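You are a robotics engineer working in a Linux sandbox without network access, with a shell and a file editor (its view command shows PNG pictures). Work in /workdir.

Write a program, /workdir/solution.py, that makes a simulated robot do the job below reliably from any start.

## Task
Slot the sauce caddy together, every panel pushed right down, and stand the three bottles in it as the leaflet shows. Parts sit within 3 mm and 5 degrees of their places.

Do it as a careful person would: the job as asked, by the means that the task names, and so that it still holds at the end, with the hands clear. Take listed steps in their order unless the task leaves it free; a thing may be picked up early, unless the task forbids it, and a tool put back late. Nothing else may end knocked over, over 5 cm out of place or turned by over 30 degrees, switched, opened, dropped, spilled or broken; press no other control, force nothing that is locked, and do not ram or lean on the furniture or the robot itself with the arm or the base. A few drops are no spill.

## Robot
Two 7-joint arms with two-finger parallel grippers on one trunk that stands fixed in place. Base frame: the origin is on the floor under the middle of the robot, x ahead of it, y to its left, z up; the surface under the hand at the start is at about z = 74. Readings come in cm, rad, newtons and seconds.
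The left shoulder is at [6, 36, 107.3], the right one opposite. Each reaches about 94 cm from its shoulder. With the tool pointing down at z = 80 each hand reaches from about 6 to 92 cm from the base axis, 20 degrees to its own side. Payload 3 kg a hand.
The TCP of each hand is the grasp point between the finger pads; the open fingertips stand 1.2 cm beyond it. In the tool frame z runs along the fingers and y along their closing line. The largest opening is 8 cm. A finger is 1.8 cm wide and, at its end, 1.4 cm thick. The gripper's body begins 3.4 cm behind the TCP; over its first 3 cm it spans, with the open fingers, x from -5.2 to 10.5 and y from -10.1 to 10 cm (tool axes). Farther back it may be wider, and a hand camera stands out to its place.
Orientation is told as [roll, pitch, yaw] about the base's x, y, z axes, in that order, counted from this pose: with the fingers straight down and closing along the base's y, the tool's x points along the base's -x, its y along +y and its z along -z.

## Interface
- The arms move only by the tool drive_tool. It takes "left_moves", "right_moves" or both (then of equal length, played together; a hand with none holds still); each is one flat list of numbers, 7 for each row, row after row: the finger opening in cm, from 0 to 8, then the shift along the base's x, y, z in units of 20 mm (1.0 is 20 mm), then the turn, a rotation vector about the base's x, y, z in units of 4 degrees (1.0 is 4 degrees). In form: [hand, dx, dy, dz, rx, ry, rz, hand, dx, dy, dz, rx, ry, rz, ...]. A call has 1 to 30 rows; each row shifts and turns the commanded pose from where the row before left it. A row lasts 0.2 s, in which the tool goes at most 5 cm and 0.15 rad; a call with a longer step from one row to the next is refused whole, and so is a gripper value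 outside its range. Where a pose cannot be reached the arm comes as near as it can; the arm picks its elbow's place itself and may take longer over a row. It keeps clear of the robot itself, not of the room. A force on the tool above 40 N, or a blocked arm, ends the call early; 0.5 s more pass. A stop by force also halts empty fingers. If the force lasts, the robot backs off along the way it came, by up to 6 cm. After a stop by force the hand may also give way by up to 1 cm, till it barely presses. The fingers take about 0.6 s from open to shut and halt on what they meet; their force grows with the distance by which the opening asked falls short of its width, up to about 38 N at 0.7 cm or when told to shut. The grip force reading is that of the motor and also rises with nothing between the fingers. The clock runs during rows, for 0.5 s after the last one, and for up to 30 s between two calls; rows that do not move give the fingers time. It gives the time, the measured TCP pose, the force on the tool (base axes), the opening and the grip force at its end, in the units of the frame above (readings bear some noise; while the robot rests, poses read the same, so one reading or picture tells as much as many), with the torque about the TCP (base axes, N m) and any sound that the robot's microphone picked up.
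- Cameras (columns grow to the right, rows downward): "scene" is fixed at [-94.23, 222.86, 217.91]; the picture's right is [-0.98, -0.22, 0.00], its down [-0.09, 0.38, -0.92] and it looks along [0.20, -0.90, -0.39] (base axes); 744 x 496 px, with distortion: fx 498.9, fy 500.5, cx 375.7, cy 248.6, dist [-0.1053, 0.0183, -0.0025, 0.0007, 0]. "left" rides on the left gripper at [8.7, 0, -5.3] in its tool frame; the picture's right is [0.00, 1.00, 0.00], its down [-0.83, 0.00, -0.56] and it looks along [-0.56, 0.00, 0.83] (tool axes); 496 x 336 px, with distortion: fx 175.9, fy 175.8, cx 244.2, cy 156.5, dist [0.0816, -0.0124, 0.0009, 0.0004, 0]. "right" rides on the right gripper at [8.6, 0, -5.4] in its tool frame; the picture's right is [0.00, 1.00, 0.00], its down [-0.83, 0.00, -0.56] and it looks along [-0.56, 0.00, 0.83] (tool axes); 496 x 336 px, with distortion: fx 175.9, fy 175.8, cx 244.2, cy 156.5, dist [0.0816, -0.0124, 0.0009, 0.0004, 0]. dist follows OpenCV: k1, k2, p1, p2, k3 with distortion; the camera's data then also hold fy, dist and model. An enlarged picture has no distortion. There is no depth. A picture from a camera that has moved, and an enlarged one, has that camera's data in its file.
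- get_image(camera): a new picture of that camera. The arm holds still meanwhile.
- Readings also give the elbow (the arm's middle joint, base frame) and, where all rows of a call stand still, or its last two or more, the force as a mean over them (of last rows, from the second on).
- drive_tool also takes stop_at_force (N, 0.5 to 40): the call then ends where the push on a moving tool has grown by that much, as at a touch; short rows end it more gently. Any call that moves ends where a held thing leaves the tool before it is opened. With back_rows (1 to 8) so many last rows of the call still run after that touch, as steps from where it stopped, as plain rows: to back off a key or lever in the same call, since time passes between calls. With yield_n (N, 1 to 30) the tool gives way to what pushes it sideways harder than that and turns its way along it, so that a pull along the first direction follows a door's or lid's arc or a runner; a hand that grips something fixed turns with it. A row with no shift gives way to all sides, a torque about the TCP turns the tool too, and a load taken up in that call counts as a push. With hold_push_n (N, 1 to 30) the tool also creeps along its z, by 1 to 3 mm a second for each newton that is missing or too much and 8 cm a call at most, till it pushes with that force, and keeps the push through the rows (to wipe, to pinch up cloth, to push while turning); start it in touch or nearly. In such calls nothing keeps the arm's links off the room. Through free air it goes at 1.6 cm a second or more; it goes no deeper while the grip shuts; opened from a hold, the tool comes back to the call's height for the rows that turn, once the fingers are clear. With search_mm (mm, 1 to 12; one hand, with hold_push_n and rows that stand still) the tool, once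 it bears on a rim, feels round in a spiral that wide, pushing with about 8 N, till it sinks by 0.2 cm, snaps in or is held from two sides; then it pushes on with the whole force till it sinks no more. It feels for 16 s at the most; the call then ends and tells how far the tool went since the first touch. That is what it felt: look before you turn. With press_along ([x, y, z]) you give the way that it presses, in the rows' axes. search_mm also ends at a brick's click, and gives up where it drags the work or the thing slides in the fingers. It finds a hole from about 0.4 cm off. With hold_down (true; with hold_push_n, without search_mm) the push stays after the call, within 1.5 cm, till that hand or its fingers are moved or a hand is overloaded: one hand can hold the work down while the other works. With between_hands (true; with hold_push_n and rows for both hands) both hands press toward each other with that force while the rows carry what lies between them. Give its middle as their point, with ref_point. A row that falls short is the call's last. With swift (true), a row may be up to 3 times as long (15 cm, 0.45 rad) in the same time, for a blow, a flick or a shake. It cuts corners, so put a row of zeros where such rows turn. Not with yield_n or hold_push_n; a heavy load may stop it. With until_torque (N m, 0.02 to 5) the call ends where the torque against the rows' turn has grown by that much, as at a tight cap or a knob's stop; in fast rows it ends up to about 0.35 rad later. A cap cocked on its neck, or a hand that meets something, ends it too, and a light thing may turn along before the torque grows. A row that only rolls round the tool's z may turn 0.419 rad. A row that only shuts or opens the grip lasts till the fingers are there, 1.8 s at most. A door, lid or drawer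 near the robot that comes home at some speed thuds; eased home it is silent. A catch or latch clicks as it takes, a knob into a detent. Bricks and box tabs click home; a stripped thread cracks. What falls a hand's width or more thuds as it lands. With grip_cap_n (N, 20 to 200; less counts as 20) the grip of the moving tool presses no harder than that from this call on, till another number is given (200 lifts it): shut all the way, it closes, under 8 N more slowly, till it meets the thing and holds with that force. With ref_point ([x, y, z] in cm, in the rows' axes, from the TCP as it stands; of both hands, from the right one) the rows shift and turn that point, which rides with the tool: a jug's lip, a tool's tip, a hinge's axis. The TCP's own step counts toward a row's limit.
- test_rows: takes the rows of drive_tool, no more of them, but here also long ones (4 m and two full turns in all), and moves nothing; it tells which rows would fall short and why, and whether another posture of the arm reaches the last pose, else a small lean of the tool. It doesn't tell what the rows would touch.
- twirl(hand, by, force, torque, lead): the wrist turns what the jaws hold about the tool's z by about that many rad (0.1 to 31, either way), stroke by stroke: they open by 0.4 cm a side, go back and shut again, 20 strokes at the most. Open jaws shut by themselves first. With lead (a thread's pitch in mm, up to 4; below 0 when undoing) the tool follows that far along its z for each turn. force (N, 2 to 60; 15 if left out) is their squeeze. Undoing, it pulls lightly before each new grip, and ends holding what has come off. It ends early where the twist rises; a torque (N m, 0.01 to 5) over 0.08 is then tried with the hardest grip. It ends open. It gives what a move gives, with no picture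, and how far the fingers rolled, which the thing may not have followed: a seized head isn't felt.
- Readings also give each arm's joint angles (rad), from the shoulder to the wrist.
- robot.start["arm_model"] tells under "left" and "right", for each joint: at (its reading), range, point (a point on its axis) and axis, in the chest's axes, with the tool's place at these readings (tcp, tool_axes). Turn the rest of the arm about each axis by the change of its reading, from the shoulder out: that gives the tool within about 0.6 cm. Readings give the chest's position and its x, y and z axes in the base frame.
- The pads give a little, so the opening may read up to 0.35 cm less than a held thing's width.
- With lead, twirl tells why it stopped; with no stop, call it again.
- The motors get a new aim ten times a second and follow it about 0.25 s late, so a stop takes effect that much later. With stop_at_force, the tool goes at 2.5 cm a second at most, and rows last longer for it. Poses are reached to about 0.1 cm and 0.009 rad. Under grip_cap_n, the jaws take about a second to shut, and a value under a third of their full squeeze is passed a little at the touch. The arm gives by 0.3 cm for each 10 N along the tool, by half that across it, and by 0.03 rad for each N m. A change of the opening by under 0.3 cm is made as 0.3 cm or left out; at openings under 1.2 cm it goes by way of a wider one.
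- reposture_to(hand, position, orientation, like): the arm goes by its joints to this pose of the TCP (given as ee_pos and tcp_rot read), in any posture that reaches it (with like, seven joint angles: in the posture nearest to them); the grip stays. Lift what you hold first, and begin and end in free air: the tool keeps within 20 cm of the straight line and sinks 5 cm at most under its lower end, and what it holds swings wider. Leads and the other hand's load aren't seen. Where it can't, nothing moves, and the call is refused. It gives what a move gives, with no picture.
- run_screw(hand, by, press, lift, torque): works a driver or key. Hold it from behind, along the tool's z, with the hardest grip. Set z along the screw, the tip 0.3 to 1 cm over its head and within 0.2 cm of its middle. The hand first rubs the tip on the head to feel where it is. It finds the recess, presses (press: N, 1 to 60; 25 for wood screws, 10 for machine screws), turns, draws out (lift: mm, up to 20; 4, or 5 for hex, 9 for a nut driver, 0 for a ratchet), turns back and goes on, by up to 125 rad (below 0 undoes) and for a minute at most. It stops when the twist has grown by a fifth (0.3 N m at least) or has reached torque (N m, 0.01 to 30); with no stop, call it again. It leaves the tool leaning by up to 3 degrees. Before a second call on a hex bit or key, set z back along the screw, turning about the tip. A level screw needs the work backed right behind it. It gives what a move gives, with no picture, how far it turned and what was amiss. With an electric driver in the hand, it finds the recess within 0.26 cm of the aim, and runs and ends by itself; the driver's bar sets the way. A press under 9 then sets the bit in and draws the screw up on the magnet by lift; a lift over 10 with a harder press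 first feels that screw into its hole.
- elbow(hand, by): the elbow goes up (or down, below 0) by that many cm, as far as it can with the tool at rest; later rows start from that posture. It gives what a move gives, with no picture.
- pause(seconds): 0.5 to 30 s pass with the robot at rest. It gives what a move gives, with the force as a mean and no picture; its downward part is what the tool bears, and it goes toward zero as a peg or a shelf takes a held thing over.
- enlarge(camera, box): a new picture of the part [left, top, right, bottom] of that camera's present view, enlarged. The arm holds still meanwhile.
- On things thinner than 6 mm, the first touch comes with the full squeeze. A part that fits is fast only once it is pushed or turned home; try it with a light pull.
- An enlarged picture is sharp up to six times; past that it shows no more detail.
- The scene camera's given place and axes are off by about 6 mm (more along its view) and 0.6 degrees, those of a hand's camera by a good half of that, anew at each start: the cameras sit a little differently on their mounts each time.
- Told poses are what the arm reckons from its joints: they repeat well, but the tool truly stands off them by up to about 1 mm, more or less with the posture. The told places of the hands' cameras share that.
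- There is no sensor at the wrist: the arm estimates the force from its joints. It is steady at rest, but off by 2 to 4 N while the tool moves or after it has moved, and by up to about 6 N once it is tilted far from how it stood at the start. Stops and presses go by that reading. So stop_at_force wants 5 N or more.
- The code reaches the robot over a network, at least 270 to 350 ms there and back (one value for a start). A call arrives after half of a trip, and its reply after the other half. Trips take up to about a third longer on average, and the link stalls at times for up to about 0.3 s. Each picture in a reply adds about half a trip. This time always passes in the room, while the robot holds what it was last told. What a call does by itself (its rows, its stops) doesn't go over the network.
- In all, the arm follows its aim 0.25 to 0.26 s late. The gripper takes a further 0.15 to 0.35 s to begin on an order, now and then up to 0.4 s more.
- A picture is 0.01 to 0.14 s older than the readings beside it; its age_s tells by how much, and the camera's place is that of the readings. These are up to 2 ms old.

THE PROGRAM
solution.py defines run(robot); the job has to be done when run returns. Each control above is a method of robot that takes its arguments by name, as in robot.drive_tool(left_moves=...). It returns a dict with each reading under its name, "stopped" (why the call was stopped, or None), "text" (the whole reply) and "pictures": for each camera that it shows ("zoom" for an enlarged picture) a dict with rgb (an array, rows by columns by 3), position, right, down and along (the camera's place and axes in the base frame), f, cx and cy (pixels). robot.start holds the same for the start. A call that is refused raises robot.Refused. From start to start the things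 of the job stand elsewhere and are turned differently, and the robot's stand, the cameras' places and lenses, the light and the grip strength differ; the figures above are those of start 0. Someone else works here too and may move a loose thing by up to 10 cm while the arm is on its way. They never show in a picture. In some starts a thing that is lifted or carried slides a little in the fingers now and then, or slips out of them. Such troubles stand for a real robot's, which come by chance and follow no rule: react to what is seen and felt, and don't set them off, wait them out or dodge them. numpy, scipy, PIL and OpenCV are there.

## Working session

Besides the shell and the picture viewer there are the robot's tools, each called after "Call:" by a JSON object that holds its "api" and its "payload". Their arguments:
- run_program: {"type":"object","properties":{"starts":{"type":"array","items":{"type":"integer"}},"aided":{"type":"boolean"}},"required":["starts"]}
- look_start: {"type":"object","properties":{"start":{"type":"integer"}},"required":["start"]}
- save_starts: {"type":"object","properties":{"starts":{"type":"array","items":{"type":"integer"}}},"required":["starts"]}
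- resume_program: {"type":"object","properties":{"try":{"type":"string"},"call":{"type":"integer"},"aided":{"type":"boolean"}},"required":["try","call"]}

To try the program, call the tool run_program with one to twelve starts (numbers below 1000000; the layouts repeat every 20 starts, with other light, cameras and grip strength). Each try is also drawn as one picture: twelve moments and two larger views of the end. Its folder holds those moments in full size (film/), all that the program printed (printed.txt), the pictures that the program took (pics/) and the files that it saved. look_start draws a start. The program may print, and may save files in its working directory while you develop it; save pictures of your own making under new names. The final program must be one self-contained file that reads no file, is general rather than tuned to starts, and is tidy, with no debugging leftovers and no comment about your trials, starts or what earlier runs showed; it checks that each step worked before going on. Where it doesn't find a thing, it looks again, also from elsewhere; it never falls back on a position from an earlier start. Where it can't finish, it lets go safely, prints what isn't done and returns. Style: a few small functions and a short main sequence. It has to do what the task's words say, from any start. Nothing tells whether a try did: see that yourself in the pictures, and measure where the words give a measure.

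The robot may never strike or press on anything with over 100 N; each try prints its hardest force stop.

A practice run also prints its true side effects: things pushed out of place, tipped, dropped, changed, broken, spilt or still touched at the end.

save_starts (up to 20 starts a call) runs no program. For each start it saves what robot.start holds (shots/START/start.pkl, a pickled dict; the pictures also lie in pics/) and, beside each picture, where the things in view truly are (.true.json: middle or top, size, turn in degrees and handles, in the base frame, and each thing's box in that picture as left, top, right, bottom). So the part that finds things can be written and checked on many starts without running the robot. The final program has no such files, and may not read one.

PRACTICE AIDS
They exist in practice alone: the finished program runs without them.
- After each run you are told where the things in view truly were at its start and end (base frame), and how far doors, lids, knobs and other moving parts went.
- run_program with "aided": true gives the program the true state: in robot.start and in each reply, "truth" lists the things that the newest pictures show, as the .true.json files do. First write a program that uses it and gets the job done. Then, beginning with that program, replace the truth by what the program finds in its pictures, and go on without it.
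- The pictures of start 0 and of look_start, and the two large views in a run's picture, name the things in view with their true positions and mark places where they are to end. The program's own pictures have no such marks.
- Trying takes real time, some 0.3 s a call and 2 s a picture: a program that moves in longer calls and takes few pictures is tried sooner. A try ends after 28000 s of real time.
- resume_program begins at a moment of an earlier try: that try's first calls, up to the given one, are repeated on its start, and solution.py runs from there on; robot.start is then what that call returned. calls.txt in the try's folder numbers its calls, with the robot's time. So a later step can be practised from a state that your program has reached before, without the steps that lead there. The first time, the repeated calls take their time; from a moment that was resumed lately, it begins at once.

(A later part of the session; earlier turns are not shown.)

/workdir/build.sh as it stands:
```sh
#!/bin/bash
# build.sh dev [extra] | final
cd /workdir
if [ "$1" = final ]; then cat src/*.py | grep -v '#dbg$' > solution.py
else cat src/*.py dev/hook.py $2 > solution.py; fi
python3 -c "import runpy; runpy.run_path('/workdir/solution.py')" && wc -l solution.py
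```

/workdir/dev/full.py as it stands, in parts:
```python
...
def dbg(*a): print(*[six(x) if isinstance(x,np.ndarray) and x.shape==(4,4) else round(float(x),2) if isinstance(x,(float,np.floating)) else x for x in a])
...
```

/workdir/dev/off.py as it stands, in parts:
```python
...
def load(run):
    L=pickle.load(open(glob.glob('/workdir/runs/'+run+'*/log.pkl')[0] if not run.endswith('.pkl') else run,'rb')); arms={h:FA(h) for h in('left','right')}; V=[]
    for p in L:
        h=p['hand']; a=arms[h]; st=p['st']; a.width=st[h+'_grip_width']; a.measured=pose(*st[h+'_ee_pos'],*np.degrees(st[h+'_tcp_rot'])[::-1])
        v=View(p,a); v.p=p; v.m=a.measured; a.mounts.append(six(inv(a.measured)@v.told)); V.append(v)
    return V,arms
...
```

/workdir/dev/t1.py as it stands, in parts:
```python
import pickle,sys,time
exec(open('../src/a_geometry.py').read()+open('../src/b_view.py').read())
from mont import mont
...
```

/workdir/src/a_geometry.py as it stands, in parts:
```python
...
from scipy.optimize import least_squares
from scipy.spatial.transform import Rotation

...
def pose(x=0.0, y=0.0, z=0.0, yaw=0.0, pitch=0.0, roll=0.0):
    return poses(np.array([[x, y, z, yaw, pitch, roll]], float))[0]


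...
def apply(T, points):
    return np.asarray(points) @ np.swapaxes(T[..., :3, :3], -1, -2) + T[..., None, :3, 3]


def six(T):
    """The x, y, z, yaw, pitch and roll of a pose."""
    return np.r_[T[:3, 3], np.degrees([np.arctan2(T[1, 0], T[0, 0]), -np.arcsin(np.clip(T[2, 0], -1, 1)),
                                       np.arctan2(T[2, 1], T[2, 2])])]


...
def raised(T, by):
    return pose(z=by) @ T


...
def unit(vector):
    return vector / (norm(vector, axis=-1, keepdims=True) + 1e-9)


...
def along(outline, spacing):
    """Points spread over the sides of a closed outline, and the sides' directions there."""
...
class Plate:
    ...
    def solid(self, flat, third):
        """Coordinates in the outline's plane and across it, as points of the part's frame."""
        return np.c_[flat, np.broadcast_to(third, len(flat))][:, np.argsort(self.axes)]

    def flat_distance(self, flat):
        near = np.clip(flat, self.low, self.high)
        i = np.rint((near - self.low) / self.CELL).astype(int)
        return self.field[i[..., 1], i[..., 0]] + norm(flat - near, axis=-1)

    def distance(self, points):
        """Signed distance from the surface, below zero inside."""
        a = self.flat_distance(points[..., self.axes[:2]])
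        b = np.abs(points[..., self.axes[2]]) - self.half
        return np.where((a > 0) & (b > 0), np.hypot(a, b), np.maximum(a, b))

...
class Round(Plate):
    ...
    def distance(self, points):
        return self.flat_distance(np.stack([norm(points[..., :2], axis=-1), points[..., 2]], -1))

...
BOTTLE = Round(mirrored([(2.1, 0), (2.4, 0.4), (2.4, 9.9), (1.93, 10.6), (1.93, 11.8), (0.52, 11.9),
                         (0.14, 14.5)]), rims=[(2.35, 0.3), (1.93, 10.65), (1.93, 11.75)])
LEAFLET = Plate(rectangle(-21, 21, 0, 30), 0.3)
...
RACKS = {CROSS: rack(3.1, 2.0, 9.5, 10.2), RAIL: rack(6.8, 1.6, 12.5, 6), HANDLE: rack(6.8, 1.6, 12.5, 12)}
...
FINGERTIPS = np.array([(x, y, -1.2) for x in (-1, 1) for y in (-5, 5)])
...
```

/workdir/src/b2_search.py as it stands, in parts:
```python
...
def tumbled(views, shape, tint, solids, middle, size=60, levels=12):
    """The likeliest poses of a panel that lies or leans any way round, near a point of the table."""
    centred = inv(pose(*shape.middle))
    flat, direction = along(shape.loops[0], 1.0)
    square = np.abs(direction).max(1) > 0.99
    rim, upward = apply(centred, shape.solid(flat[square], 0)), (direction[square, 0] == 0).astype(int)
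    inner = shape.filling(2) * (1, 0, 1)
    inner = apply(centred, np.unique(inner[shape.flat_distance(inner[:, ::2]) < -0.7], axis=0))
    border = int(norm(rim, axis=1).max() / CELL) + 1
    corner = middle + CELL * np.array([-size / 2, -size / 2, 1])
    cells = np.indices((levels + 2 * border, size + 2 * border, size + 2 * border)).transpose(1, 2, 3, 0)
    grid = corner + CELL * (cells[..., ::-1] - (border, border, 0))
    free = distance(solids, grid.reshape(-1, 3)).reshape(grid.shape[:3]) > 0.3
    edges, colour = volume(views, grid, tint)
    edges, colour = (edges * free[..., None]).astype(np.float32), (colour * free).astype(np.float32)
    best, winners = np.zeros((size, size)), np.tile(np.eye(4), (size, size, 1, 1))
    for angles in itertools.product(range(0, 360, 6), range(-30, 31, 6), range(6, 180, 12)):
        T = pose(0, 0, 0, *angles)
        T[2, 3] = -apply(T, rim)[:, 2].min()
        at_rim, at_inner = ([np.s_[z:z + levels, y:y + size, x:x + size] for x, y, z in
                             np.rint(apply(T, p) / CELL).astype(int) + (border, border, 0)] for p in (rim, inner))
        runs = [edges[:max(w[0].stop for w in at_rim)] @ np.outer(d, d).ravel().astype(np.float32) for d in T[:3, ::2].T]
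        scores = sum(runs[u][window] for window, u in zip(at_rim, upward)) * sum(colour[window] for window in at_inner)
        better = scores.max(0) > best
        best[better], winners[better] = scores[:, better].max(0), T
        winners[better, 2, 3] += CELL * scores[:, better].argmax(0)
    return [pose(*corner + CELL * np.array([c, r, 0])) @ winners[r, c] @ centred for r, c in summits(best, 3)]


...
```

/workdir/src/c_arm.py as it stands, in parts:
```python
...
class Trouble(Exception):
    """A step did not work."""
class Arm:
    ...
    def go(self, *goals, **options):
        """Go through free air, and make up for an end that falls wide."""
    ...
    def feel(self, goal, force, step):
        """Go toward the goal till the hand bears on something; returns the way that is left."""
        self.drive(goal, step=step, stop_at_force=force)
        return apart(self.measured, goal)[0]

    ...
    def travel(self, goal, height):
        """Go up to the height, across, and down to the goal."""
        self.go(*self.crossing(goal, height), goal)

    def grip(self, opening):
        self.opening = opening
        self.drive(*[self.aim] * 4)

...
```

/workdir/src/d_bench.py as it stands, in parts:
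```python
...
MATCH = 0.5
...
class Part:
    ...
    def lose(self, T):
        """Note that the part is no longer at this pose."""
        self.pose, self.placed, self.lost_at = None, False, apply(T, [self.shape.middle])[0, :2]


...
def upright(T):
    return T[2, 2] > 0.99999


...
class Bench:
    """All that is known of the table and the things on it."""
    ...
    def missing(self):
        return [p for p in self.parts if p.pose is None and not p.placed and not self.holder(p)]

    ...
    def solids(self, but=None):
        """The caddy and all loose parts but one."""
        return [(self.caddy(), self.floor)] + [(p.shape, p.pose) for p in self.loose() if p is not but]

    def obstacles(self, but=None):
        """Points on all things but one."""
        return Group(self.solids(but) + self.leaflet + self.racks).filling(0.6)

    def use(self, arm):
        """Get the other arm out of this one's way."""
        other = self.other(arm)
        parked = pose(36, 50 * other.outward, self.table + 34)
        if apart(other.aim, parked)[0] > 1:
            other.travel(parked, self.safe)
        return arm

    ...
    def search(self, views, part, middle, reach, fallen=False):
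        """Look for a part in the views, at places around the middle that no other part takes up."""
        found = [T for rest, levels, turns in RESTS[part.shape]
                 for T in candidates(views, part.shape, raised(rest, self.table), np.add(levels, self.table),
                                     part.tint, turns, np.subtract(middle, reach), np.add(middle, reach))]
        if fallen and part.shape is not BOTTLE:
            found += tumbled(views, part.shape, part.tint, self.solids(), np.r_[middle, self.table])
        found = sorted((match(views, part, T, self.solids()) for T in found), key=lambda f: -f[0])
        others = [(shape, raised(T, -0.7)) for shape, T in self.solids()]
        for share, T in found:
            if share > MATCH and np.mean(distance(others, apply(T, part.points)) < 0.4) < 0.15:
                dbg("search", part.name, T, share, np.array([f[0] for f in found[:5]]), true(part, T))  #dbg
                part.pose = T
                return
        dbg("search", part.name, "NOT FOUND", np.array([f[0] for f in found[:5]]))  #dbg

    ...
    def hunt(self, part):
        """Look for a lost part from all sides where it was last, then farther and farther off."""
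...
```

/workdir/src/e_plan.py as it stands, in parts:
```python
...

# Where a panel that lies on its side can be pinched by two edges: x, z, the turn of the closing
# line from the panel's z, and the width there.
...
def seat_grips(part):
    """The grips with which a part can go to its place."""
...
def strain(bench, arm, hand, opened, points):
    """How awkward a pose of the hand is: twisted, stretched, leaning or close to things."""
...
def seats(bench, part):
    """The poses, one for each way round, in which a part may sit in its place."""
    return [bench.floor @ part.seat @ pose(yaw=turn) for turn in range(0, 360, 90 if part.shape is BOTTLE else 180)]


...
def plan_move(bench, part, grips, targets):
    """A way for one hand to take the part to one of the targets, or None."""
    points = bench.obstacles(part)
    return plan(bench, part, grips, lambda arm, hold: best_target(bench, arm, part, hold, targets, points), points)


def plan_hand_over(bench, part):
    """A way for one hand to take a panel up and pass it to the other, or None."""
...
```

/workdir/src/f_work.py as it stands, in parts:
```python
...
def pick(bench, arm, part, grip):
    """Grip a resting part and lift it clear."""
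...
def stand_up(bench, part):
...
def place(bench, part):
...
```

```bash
    """Look whether the bottle stands in the middle of its compartment; if not, it counts as loose again."""
    part.lose(bench.floor @ part.seat)
    view = arm.look()
    measure_caddy(bench, view, [(BOTTLE, bench.floor @ part.seat)])
    T, share = fit([view], BOTTLE, bench.floor @ part.seat, (0.8, 0.8, 0.05, 0, 0, 0), bench.solids())
    off = apart(T, bench.floor @ part.seat)[0]
    dbg("  bottle", inv(bench.floor) @ T, share, off, true(part, T))  #dbg
    if share < MATCH:
        raise Trouble(f"the {part.name} is not seen to stand in its place")
    part.pose, part.placed = T, off < 0.22
    if not part.placed:
        raise Trouble(f"the {part.name} stands {off * 10:.0f} mm off its place")


def set_down(bench, arm, target):
    """Put the held part down at a pose outside the caddy."""
    part = arm.part
    bench.use(arm).travel(arm.above(target @ inv(arm.held), bench.safe), bench.safe)
    measure_hold(arm, arm.look())
    arm.go(raised(target @ inv(arm.held), 3))
    lower(arm, arm.aim[2, 3] - 4, 6)
    part.pose = target
    arm.release()


def stand_up(bench, part):
    """Stand a lying bottle up where it stood before, or else where its middle lies."""
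    x, y, z = apply(part.pose, [(0, 0, 6)])[0]
    spot = pose(x, y, z - 2.4) if part.stood is None else part.stood
    way = plan_move(bench, part, fallen_grips(part), [spot @ S for S in part.symmetries])
    if not way:
        raise Trouble(f"no grip on the lying {part.name} leaves the hand room")
    arm, grip, target = way
    pick(bench, arm, part, grip)
    set_down(bench, arm, target)


def fetch(bench, part):
    """Take a part up, if possible so that the same hand can set it in its place."""
    if part.shape is BOTTLE and not upright(part.pose):
        stand_up(bench, part)
    way = plan_move(bench, part, seat_grips(part), seats(bench, part))
    if not way and part.shape is not BOTTLE:
        way = plan_hand_over(bench, part)
    if not way:
        raise Trouble(f"no grip on the {part.name} leaves the hand room")
    pick(bench, way[0], part, way[1])


def ready(bench, part):
    """Get the part into a hand that can set it in its place; returns the arm and the seat."""
    for _ in range(4):
        if not bench.holder(part):
            fetch(bench, part)
        arm = bench.use(bench.holder(part))
        cost, target = best_target(bench, arm, part, inv(arm.held), seats(bench, part), bench.obstacles())
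        dbg("  seat", cost)  #dbg
        if cost < np.inf and arm.span == part.width and arm.reaches(arm.above(target @ inv(arm.held), bench.safe), target @ inv(arm.held)):
            return arm, inv(bench.floor) @ target
        if part.shape is BOTTLE:
            set_down(bench, arm, part.stood)
        else:
            hand_over(bench, arm)
    raise Trouble(f"neither hand gets the {part.name} to its place")


def place(bench, part):
    """Put a part in its place and check that it sits there."""
    for lost in bench.missing():
        bench.hunt(lost)
    arm = bench.arms[part.side]
    if not part.placed:
        arm, seat = ready(bench, part)
        insert(bench, arm, seat)
        part.placed = True
        if part.shape is CROSS:
            make_room(bench, arm)
        arm.release()
    if part.shape is BOTTLE:
        check_bottle(bench, arm, part)
    else:
        press(bench, arm, part)


def recover(bench):
    """After a mishap, find out what the hands still hold, get them clear and find the caddy anew."""
    for arm in bench.arms.values():
        if arm.part:
            arm.grip(0)
            arm.part.pose = None
            if not arm.holds():
                arm.part.lose(arm.measured @ arm.held)
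                arm.part = None
        arm.go(arm.above(arm.aim, bench.safe), step=1.5)
    bench.find_caddy(bench.free_arm(bench.floor[:2, 3]))


def persist(bench, part):
    """Try a part up to five times."""
    for attempt in range(5):
        try:
            if attempt:
                recover(bench)
            place(bench, part)
            part.done = True
            return
        except Trouble as trouble:
            print(f"Setback: {trouble}.")
            dbg("TROUBLE", trouble)  #dbg
    raise Trouble(f"five tries at the {part.name} failed")


def clear_hands(bench):
    """Put down what the hands still hold, and move both away from the work."""
    for arm in bench.arms.values():
        if arm.holds():
            lower(arm, bench.table, 6)
            arm.release()
    for arm in bench.arms.values():
        bench.use(arm)


def run(robot):
    bench = Bench(robot)
    try:
        for side in ("right", "left"):
            views = bench.calibrate(bench.arms[side])
            if not bench.leaflet:
                bench.find_leaflet(views)
            bench.survey(bench.arms[side])
        for part in bench.parts:
            dbg("=====", part.name)  #dbg
            persist(bench, part)
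    except (Trouble, robot.Refused) as trouble:
        print(f"Stopped: {trouble}. Not done:", ", ".join(p.name for p in bench.parts if not p.done))
    clear_hands(bench)
E
./build.sh dev; cat > /tmp/l.py <<'E'
exec(open('/workdir/dev/full.py').read())
for k in eval(sys.argv[1]):
    run='018_start%d'%k; log=open('/workdir/runs/'+run+'/log.txt').read()
    m=re.search(r'DATA from (\d+) \[\s*(\S+)\s+(\S+?)\s*\]',log); i=int(m[1])
    b0,V=bench_at(run,20); b,V=bench_at(run,i); t0=time.time()
    b.racks=[(RACKS[p.shape],pose(*p.pose[:2,3],b.table+.9,six(p.pose)[3])) for p in b0.parts if p.pose is not None and p.shape in RACKS]
    p=[p for p in b.parts if not p.placed][0]; V=[V[i+j] for j in (0,1,2,4,5,6)]
    out=[]; dbg=lambda *a: out.append(' '.join(str(six(x).round(1) if isinstance(x,np.ndarray) and x.shape==(4,4) else round(float(x),2) if isinstance(x,(float,np.floating)) else x) for x in a))
    b.review(V); rv=' '.join(o.split()[-2] for o in out); out.clear()
    b.search(V,p,np.array([float(m[2]),float(m[3])]),22,True); t1=time.time()
    if p.pose is not None:
        pickle.dump(p.pose,open('/tmp/pose%d.pkl'%k,'wb'))
        w=plan_move(b,p,seat_grips(p),seats(b,p)) or plan_hand_over(b,p)
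    print(k,'%.0f+%.0fs'%(t1-t0,time.time()-t1),'rv',rv,'\n  ',re.sub(' +',' ','\n   '.join(out)),flush=True)
E
export OMP_NUM_THREADS=1 OPENBLAS_NUM_THREADS=1; python3 /tmp/l.py "[20,21,23,24,25]" > /tmp/o1 & python3 /tmp/l.py "[27,28,29,30,31]"; wait; cat /tmp/o1
```

```text
1405 solution.py
27 34+2s rv 0.81 0.74 0.8 0.82 0.79 
   search divider panel [52. 21.5 75.9 3.8 -0. 0. ] 0.68 [0.68 0.5 0.37 0.37 0.33] 
 plan divider panel left 0.3 grip [ 0. 0. 4.3 0. -0. 0. ] pick [52. 21.5 80.2 3.8 -0. 0. ] place [ 66. 1.7 79.6 -26.3 -0. 0. ] 106 94
28 32+10s rv 0.84 0.84 0.9 0.77 0.74 
   search divider panel [55.5 7.3 75.8 5.6 0.2 90. ] 0.66 [0.66 0.5 0.49 0.37 0.35] 
 plan divider panel left 11.82 grip [ 3.1 -0.8 -1.2 180. -90. -90. ] pick [ 52.3 8.2 76.5 -84.4 -0. -0.2] place [ 46.5 2.2 99.9 -90. -45. -0. ] 32 32
29 31+0s rv 0.84 0.71 0.92 0.82 0.81 0.81 
   search end panel NOT FOUND [0.75 0.49 0.46 0.43 0.37]
30 36+1s rv 0.73 0.78 0.73 0.8 0.87 0.86 
   search divider panel [51. 31. 76. 0.7 -0. 0. ] 0.79 [0.79 0.79 0.74 0.73 0.56] 
 plan divider panel left 0.39 grip [ 0. 0. 4.3 0. -0. 0. ] pick [51. 31. 80.3 0.7 -0. 0. ] place [63.2 3. 79.7 -1.5 -0. 0. ] 88 87
31 34+18s rv 0.85 0.85 0.84 
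   search end panel [52.3 21.3 77.1 4.1 14.5 92. ] 0.72 [0.72 0.49 0.44 0.43 0.4 ] 
 plan end panel left 14.09 grip [ 3.1 -0.8 -1.2 180. -90. -90. ] pick [ 49.5 22.2 78.6 -86.4 1.9 -14.5] place [ 48.1 2.2 99.6 -73.3 -43.8 -11.7] 120 60
20 35+4s rv 0.71 0.79 0.78 0.81 0.81 
   search divider panel [ 49.6 14.3 75.4 -23.2 3.2 96.1] 0.79 [0.79 0.71 0.6 0.5 0.48] 
21 30+17s rv 0.77 0.65 0.91 0.89 0.8 0.81 
   search divider panel [ 56.1 -11.1 75.7 174.9 -0.1 90. ] 0.64 [0.64 0.4 0.39 0.38 0.35] 
 plan divider panel right 13.09 grip [ -3.1 -0.8 -1.2 180. -90. -90. ] pick [ 52.9 -12. 76.5 84.9 0. 0.1] place [ 46.5 -2.2 99.8 90. -45. -0. ] 140 54
23 32+19s rv 0.79 0.81 0.78 
   search end panel [ 57.7 9.8 75.7 3. -10.6 89.3] 0.75 [0.79 0.75 0.64 0.52 0.49] 
 plan end panel left 12.08 grip [ 3.1 -0.8 -1.2 180. -90. -90. ] pick [ 54.5 10.8 75.8 -87.1 -0.6 10.6] place [ 46.5 2.2 99.8 -90. -45. -0. ] 70 52
24 35+5s rv 0.79 0.9 0.8 0.8 0.84 
   search divider panel [45.3 8.5 74.8 8.2 -0.1 69.6] 0.77 [0.77 0.5 0.36 0.35 0.34] 
 plan divider panel left 13.54 grip [ 3.1 -1. -1.2 90. -70. -0. ] pick [ 42. 9.5 75.4 -81.8 -0.4 0.1] place [ 44.9 2.6 99.3 -105.5 -34.2 8.9] 12 7
25 34+18s rv 0.76 0.77 0.83 0.76 0.83 
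   search divider panel [ 51.6 26.6 75.7 -0.5 -0.2 104.9] 0.76 [0.76 0.49 0.35 0.33 0.33] 
 plan divider panel left 10.97 grip [ 3.1 -0.1 -1.2 180. -90. -90. ] pick [ 48.6 27.7 76.1 -90.5 14.9 0.2] place [ 46.5 2. 99.5 -90. -45. -0. ] 105 58
```

```bash
cd /workdir; python3 - <<'E'
s=open('src/d_bench.py').read()
s=s.replace('''        for share, T in found:
            if share > MATCH and np.mean(distance(others, apply(T, part.points)) < 0.4) < 0.15:
''','''        core = 0.7 * part.points + 0.3 * part.shape.middle
        for share, T in found:
            if share > MATCH and np.mean(distance(others, apply(T, core)) < 0.5) < 0.15:
''')
open('src/d_bench.py','w').write(s)
s=open('src/e_plan.py').read()
s=s.rstrip()+'''


def shoves(bench, part):
    """Ways to push a fallen panel away from tall things: cost, arm, and the hand at start and end."""
    points, with_part = bench.obstacles(part), bench.obstacles()
    tall = cKDTree(points[points[:, 2] > bench.table + 4])
    nearest = min(T[0, 3] for _, T in bench.racks) - 6  # the table reaches at least this far in
    flat, direction = along(part.shape.loops[0], 1.8)
    for spot, side in zip(flat, direction[:, ::-1] * (1, -1)):
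        spot, inside = apply(part.pose, part.shape.solid([spot, spot - side], 0))
        way = unit((inside - spot) * (1, 1, 0))
        moved = apply(pose(*SHOVE * way) @ part.pose, part.points)
        blocked = distance(bench.solids(part) + bench.racks + bench.leaflet, moved).min() < -0.5
        if blocked or moved[:, 0].mean() < nearest or abs(spot[2] - inside[2]) > 0.6:
            continue
        gain = np.minimum(tall.query(moved)[0], 10).mean()
        skew = norm(np.cross(way, moved.mean(0) - spot))
        for arm, turn, lean in itertools.product(bench.arms.values(), (0, 90, 180, 270), (0, -25, 25)):
            hand = pose(*spot - 2.4 * way, np.degrees(np.arctan2(way[1], way[0])) + turn, lean)
            start = hand @ pose(z=1.2)
            start = raised(start, spot[2] - 0.35 - apply(start, FINGERTIPS * (1, 0.2, 1))[:, 2].min())
            end = pose(*(SHOVE + 1.2) * way) @ start
            cost = strain(bench, arm, start, 0, with_part) + strain(bench, arm, end, 0, points)
            yield cost + skew - 6 * gain, arm, start, end


'''
s=s.replace("# Where a panel that lies","SHOVE = 4.0\n\n# Where a panel that lies")
open('src/e_plan.py','w').write(s)
s=open('src/a_geometry.py').read()
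s=s.replace("from scipy.spatial.transform","from scipy.spatial import cKDTree\nfrom scipy.spatial.transform")
open('src/a_geometry.py','w').write(s)
s=open('src/f_work.py').read()
old=s[s.index('def fetch('):s.index('def ready(')]
new='''def shove(bench, part):
    """Push a fallen panel, with shut fingers, to where there is more room for a grip."""
    cost, arm, start, end = min(shoves(bench, part), key=lambda option: option[0], default=[np.inf] * 4)
    if cost == np.inf:
        raise Trouble(f"no grip on the {part.name} leaves the hand room")
    dbg("shove", cost, arm.side, start, end)  #dbg
    arm.opening = 0
    bench.use(arm).travel(raised(start, 4), bench.safe)
    arm.feel(raised(start, 1), 8, 1)
    if arm.feel(start, 6, 0.2) < 0.7:
        arm.go(raised(arm.aim, 0.15))
        arm.feel(raised(end, arm.aim[2, 3] - end[2, 3]), 12, 0.5)
        arm.go(pose(*0.1 * (start - end)[:3, 3]) @ arm.aim)
    part.lose(part.pose)
    bench.hunt(part)


def fetch(bench, part):
    """Take a part up, if possible so that the same hand can set it in its place."""
    if part.shape is BOTTLE and not upright(part.pose):
        stand_up(bench, part)
    for _ in range(4):
        way = plan_move(bench, part, seat_grips(part), seats(bench, part))
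        if not way and part.shape is not BOTTLE:
            way = plan_hand_over(bench, part)
        if way:
            return pick(bench, way[0], part, way[1])
        if upright(part.pose):
            break
        shove(bench, part)
    raise Trouble(f"no grip on the {part.name} leaves the hand room")


'''
s=s.replace(old,new)
open('src/f_work.py','w').write(s)
E
cat > dev/mkresume.py <<'E'
# mkresume.py RUN PICINDEX [stop_after_part] -> dev/x_resume.py : restores what was known at that picture
import sys,pickle,base64
L=pickle.load(open('/workdir/runs/'+sys.argv[1]+'/log.pkl','rb')); i=int(sys.argv[2])
blob=base64.b64encode(pickle.dumps((L[20]['state'],L[i]['state']))).decode()
open('/workdir/dev/x_resume.py','w').write('''
import base64
_S0, _S1 = _pk.loads(base64.b64decode("%s"))
def _run(robot):
    b = Bench(robot); st = _S1; b.floor = st["floor"]; b.table = st["table"]; b.leaflet = [(LEAFLET, T) for T in st["leaflet"]]
    for p, q, q0 in zip(b.parts, st["parts"], _S0["parts"]):
        p.pose = q["pose"]; p.placed = p.done = q["placed"]
        if q0["pose"] is not None and p.shape in RACKS: b.racks.append((RACKS[p.shape], pose(*q0["pose"][:2, 3], b.table + 0.9, six(q0["pose"])[3])))
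        if q0["pose"] is not None and upright(q0["pose"]): p.stood = q0["pose"]
    for h, a in b.arms.items(): s = st["arms"][h]; a.camera_error = s["camera_error"]; a.wood = s["wood"]; a.mounts = [six(s["mount"])] * 9
    for p in b.missing(): p.lost_at = b.arms[p.side].measured[:2, 3]
    for p in [p for p in b.parts if not p.placed][:%d]:
        dbg("=====", p.name); persist(b, p)
    clear_hands(b)
'''%(blob,int(sys.argv[3]) if len(sys.argv)>3 else 1))
E
sed -i 's/^        w=plan_move(b,p,seat_grips(p),seats(b,p)) or plan_hand_over(b,p)/        w=plan_move(b,p,seat_grips(p),seats(b,p)) or plan_hand_over(b,p)\n        if not w: S=sorted(shoves(b,p),key=lambda o:o[0]); [dbg(o[0],o[1].side,o[2],o[3]) for o in S[:3]]; dbg(len(S))/' /tmp/l.py
export OMP_NUM_THREADS=1 OPENBLAS_NUM_THREADS=1; python3 /tmp/l.py "[20]" > /tmp/o1 & python3 /tmp/l.py "[29]"; wait; cat /tmp/o1; for k in 28 25 23 21 31 24 20 29; do echo $k $(grep -E "DATA" runs/018_start$k/log.txt) $(tail -1 runs/018_start$k/calls.txt) $(tail -1 runs/018_start$k/log.txt); done; sed -n 76,82p runs/018_start28/calls.txt; python3 dev/mkresume.py 018_start28 -1; ./build.sh dev dev/x_resume.py
```

```text
29 33+7s rv 0.84 0.71 0.92 0.82 0.81 0.81 
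   search end panel [55.7 8.2 75.9 0.4 0.1 67.1] 0.75 [0.75 0.49 0.46 0.43 0.37] 
 plan end panel left 21.43 grip [ 6.8 -1.1 2.8 40. 0. 90. ] pick [ 48.9 6. 78. -161.5 36.2 28.9] place [ 44.5 2.5 104.1 -173. -6.1 40.8] 12 12
20 35+9s rv 0.71 0.79 0.78 0.81 0.81 
   search divider panel [ 49.6 14.3 75.4 -23.2 3.2 96.1] 0.79 [0.79 0.71 0.6 0.5 0.48] 
 -34.04 right [57.5 7.8 75.5 66.8 -0. 0. ] [52.7 9.9 75.5 66.8 -0. 0. ]
 -33.85 left [ 40. 10.4 76.3 -73.7 25. -0. ] [ 45. 11.9 76.3 -73.7 25. -0. ]
 -33.19 right [ 45.5 8.4 75.6 106.3 -0. 0. ] [ 50.5 9.9 75.6 106.3 -0. 0. ]
 384
28 78|198 DATA from 28 [57.23 6.1 ] 95 223.5 s get_image 94|223 real 456 s cpu 65 s
25 78|200 DATA from 28 [54.22 21.18] 95 225.2 s get_image 94|225 real 473 s cpu 70 s
23 106|246 DATA from 33 [57.41 7.53] 123 270.4 s get_image 122|270 real 491 s cpu 67 s
21 53|150 DATA from 23 [ 57.68 -13.17] 69 175.4 s get_image 69|175 real 403 s cpu 62 s
31 129|283 DATA from 38 [48.97 16.92] 146 308.6 s get_image 145|308 real 522 s cpu 70 s
24 77|188 DATA from 28 [51.32 2.75] 94 213.0 s get_image 93|213 real 437 s cpu 63 s
20 52|146 DATA from 23 [55.84 10.74] 69 170.8 s get_image 68|170 real 411 s cpu 62 s
29 106|251 DATA from 33 [56.09 6.18] 123 276.0 s get_image 122|276 real 512 s cpu 68 s
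76 191.1 s get_image
77 192.7 s drive_tool
78 195.8 s drive_tool
79 197.7 s drive_tool
80 200.3 s drive_tool
81 200.7 s get_image
82 203.1 s drive_tool
1468 solution.py
```

```bash
cd /workdir; python3 - <<'E'
s=open('src/e_plan.py').read()
s=s.replace('''    flat, direction = along(part.shape.loops[0], 1.8)
    for spot, side in''','''    flat, direction = part.shape.square_sides(1.8)
    for spot, side in''')
open('src/e_plan.py','w').write(s)
s=open('src/b2_search.py').read()
s=s.replace('''    flat, direction = along(shape.loops[0], 1.0)
    square = np.abs(direction).max(1) > 0.99
    rim, upward = apply(centred, shape.solid(flat[square], 0)), (direction[square, 0] == 0).astype(int)
''','''    flat, direction = shape.square_sides(1.0)
    rim, upward = apply(centred, shape.solid(flat, 0)), (direction[:, 0] == 0).astype(int)
''')
open('src/b2_search.py','w').write(s)
s=open('src/a_geometry.py').read()
s=s.replace('''    def flat_distance(self''','''    def square_sides(self, spacing):
        """Points on the outline's sides that are not slanted, and the sides' directions there."""
        flat, direction = along(self.loops[0], spacing)
        square = np.abs(direction).max(1) > 0.99
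        return flat[square], direction[square]

    def flat_distance(self''',1)
open('src/a_geometry.py','w').write(s)
E
./build.sh dev dev/x_resume.py
```

```text
1473 solution.py
```

Call:
{"api": "resume_program", "payload": {"try": "018_start28", "call": 79, "aided": true}}

```text
start 28: the program ran to its end; ended at 202 s after 3 calls; force stops 0; side effects: none; picture: runs/019_start28/film.png
truly, at the start (base frame, cm): caddy floor middle [57.8, 2.8, 74.7], turned -82.0 degrees; end panel middle [47.8, 41.0, 78.2], turned -88.0 degrees; divider panel middle [48.0, 31.8, 78.2], turned -88.0 degrees; divider panel middle [48.1, 27.2, 78.2], turned -88.0 degrees; end panel middle [47.9, 36.4, 78.2], turned -88.0 degrees; side rail middle [49.1, -26.0, 77.7], turned -93.0 degrees; side rail middle [55.1, -26.3, 77.7], turned -93.0 degrees; handle panel middle [63.1, -26.7, 81.5], turned -93.0 degrees; ketchup bottle middle [65.6, 27.1, 82.1], turned -88.0 degrees; mustard bottle middle [68.0, 45.3, 82.1], turned -93.0 degrees; mayonnaise bottle middle [65.4, 34.6, 82.1], turned -88.0 degrees; sauce caddy leaflet middle [88.1, 3.1, 87.3], turned -101.0 degrees; caddy divider board middle [54.4, 34.3, 75.4], turned -88.0 degrees; caddy rail board middle [59.1, -26.5, 75.2], turned -93.0 degrees
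truly, at the end (base frame, cm): caddy floor middle [57.8, 2.8, 74.7], turned -82.0 degrees; end panel middle [47.8, 41.3, 78.2], turned -89.0 degrees; divider panel middle [58.3, -0.6, 77.6], turned -82.0 degrees; divider panel middle [55.9, 5.0, 75.7], turned 18.0 degrees; end panel middle [47.9, 36.7, 78.2], turned -89.0 degrees; side rail middle [49.1, -26.0, 77.7], turned -93.0 degrees; side rail middle [55.1, -26.3, 77.7], turned -93.0 degrees; handle panel middle [63.1, -26.7, 81.5], turned -93.0 degrees; ketchup bottle middle [65.6, 27.2, 82.1], turned -89.0 degrees; mustard bottle middle [68.1, 45.4, 82.1], turned -94.0 degrees; mayonnaise bottle middle [65.4, 34.7, 82.1], turned -89.0 degrees; caddy rail board middle [59.1, -26.5, 75.2], turned -93.0 degrees; sauce caddy leaflet middle [88.1, 3.1, 87.3], turned -101.0 degrees; dehumidifier fan middle [68.0, -74.0, 91.0], turned to -0.0 degrees (shut 0.0, open 360.0)
truly, parts that move: dehumidifier fan turns from 0 (shut) to 360 (open) degrees: -0 at the start, -0 to -0 on the way, -0 at the end
w["camera"], st=dict(s.st), truth=_things(r), tag="c%d" % _N[0], state=state() if _B and all(a.mounts for a in _B[0].arms.values()) else None)
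                                                                                                                                 ~~~~~^^
  File "solution.py", line 1446, in state
    arms={h: dict(camera_error=a.camera_error, wood=a.wood, mount=a.mount, origin=a.origin, aim=a.aim) for h, a in b.arms.items()})
                                                                                  ^^^^^^^^
AttributeError: 'Arm' object has no attribute 'origin'
```

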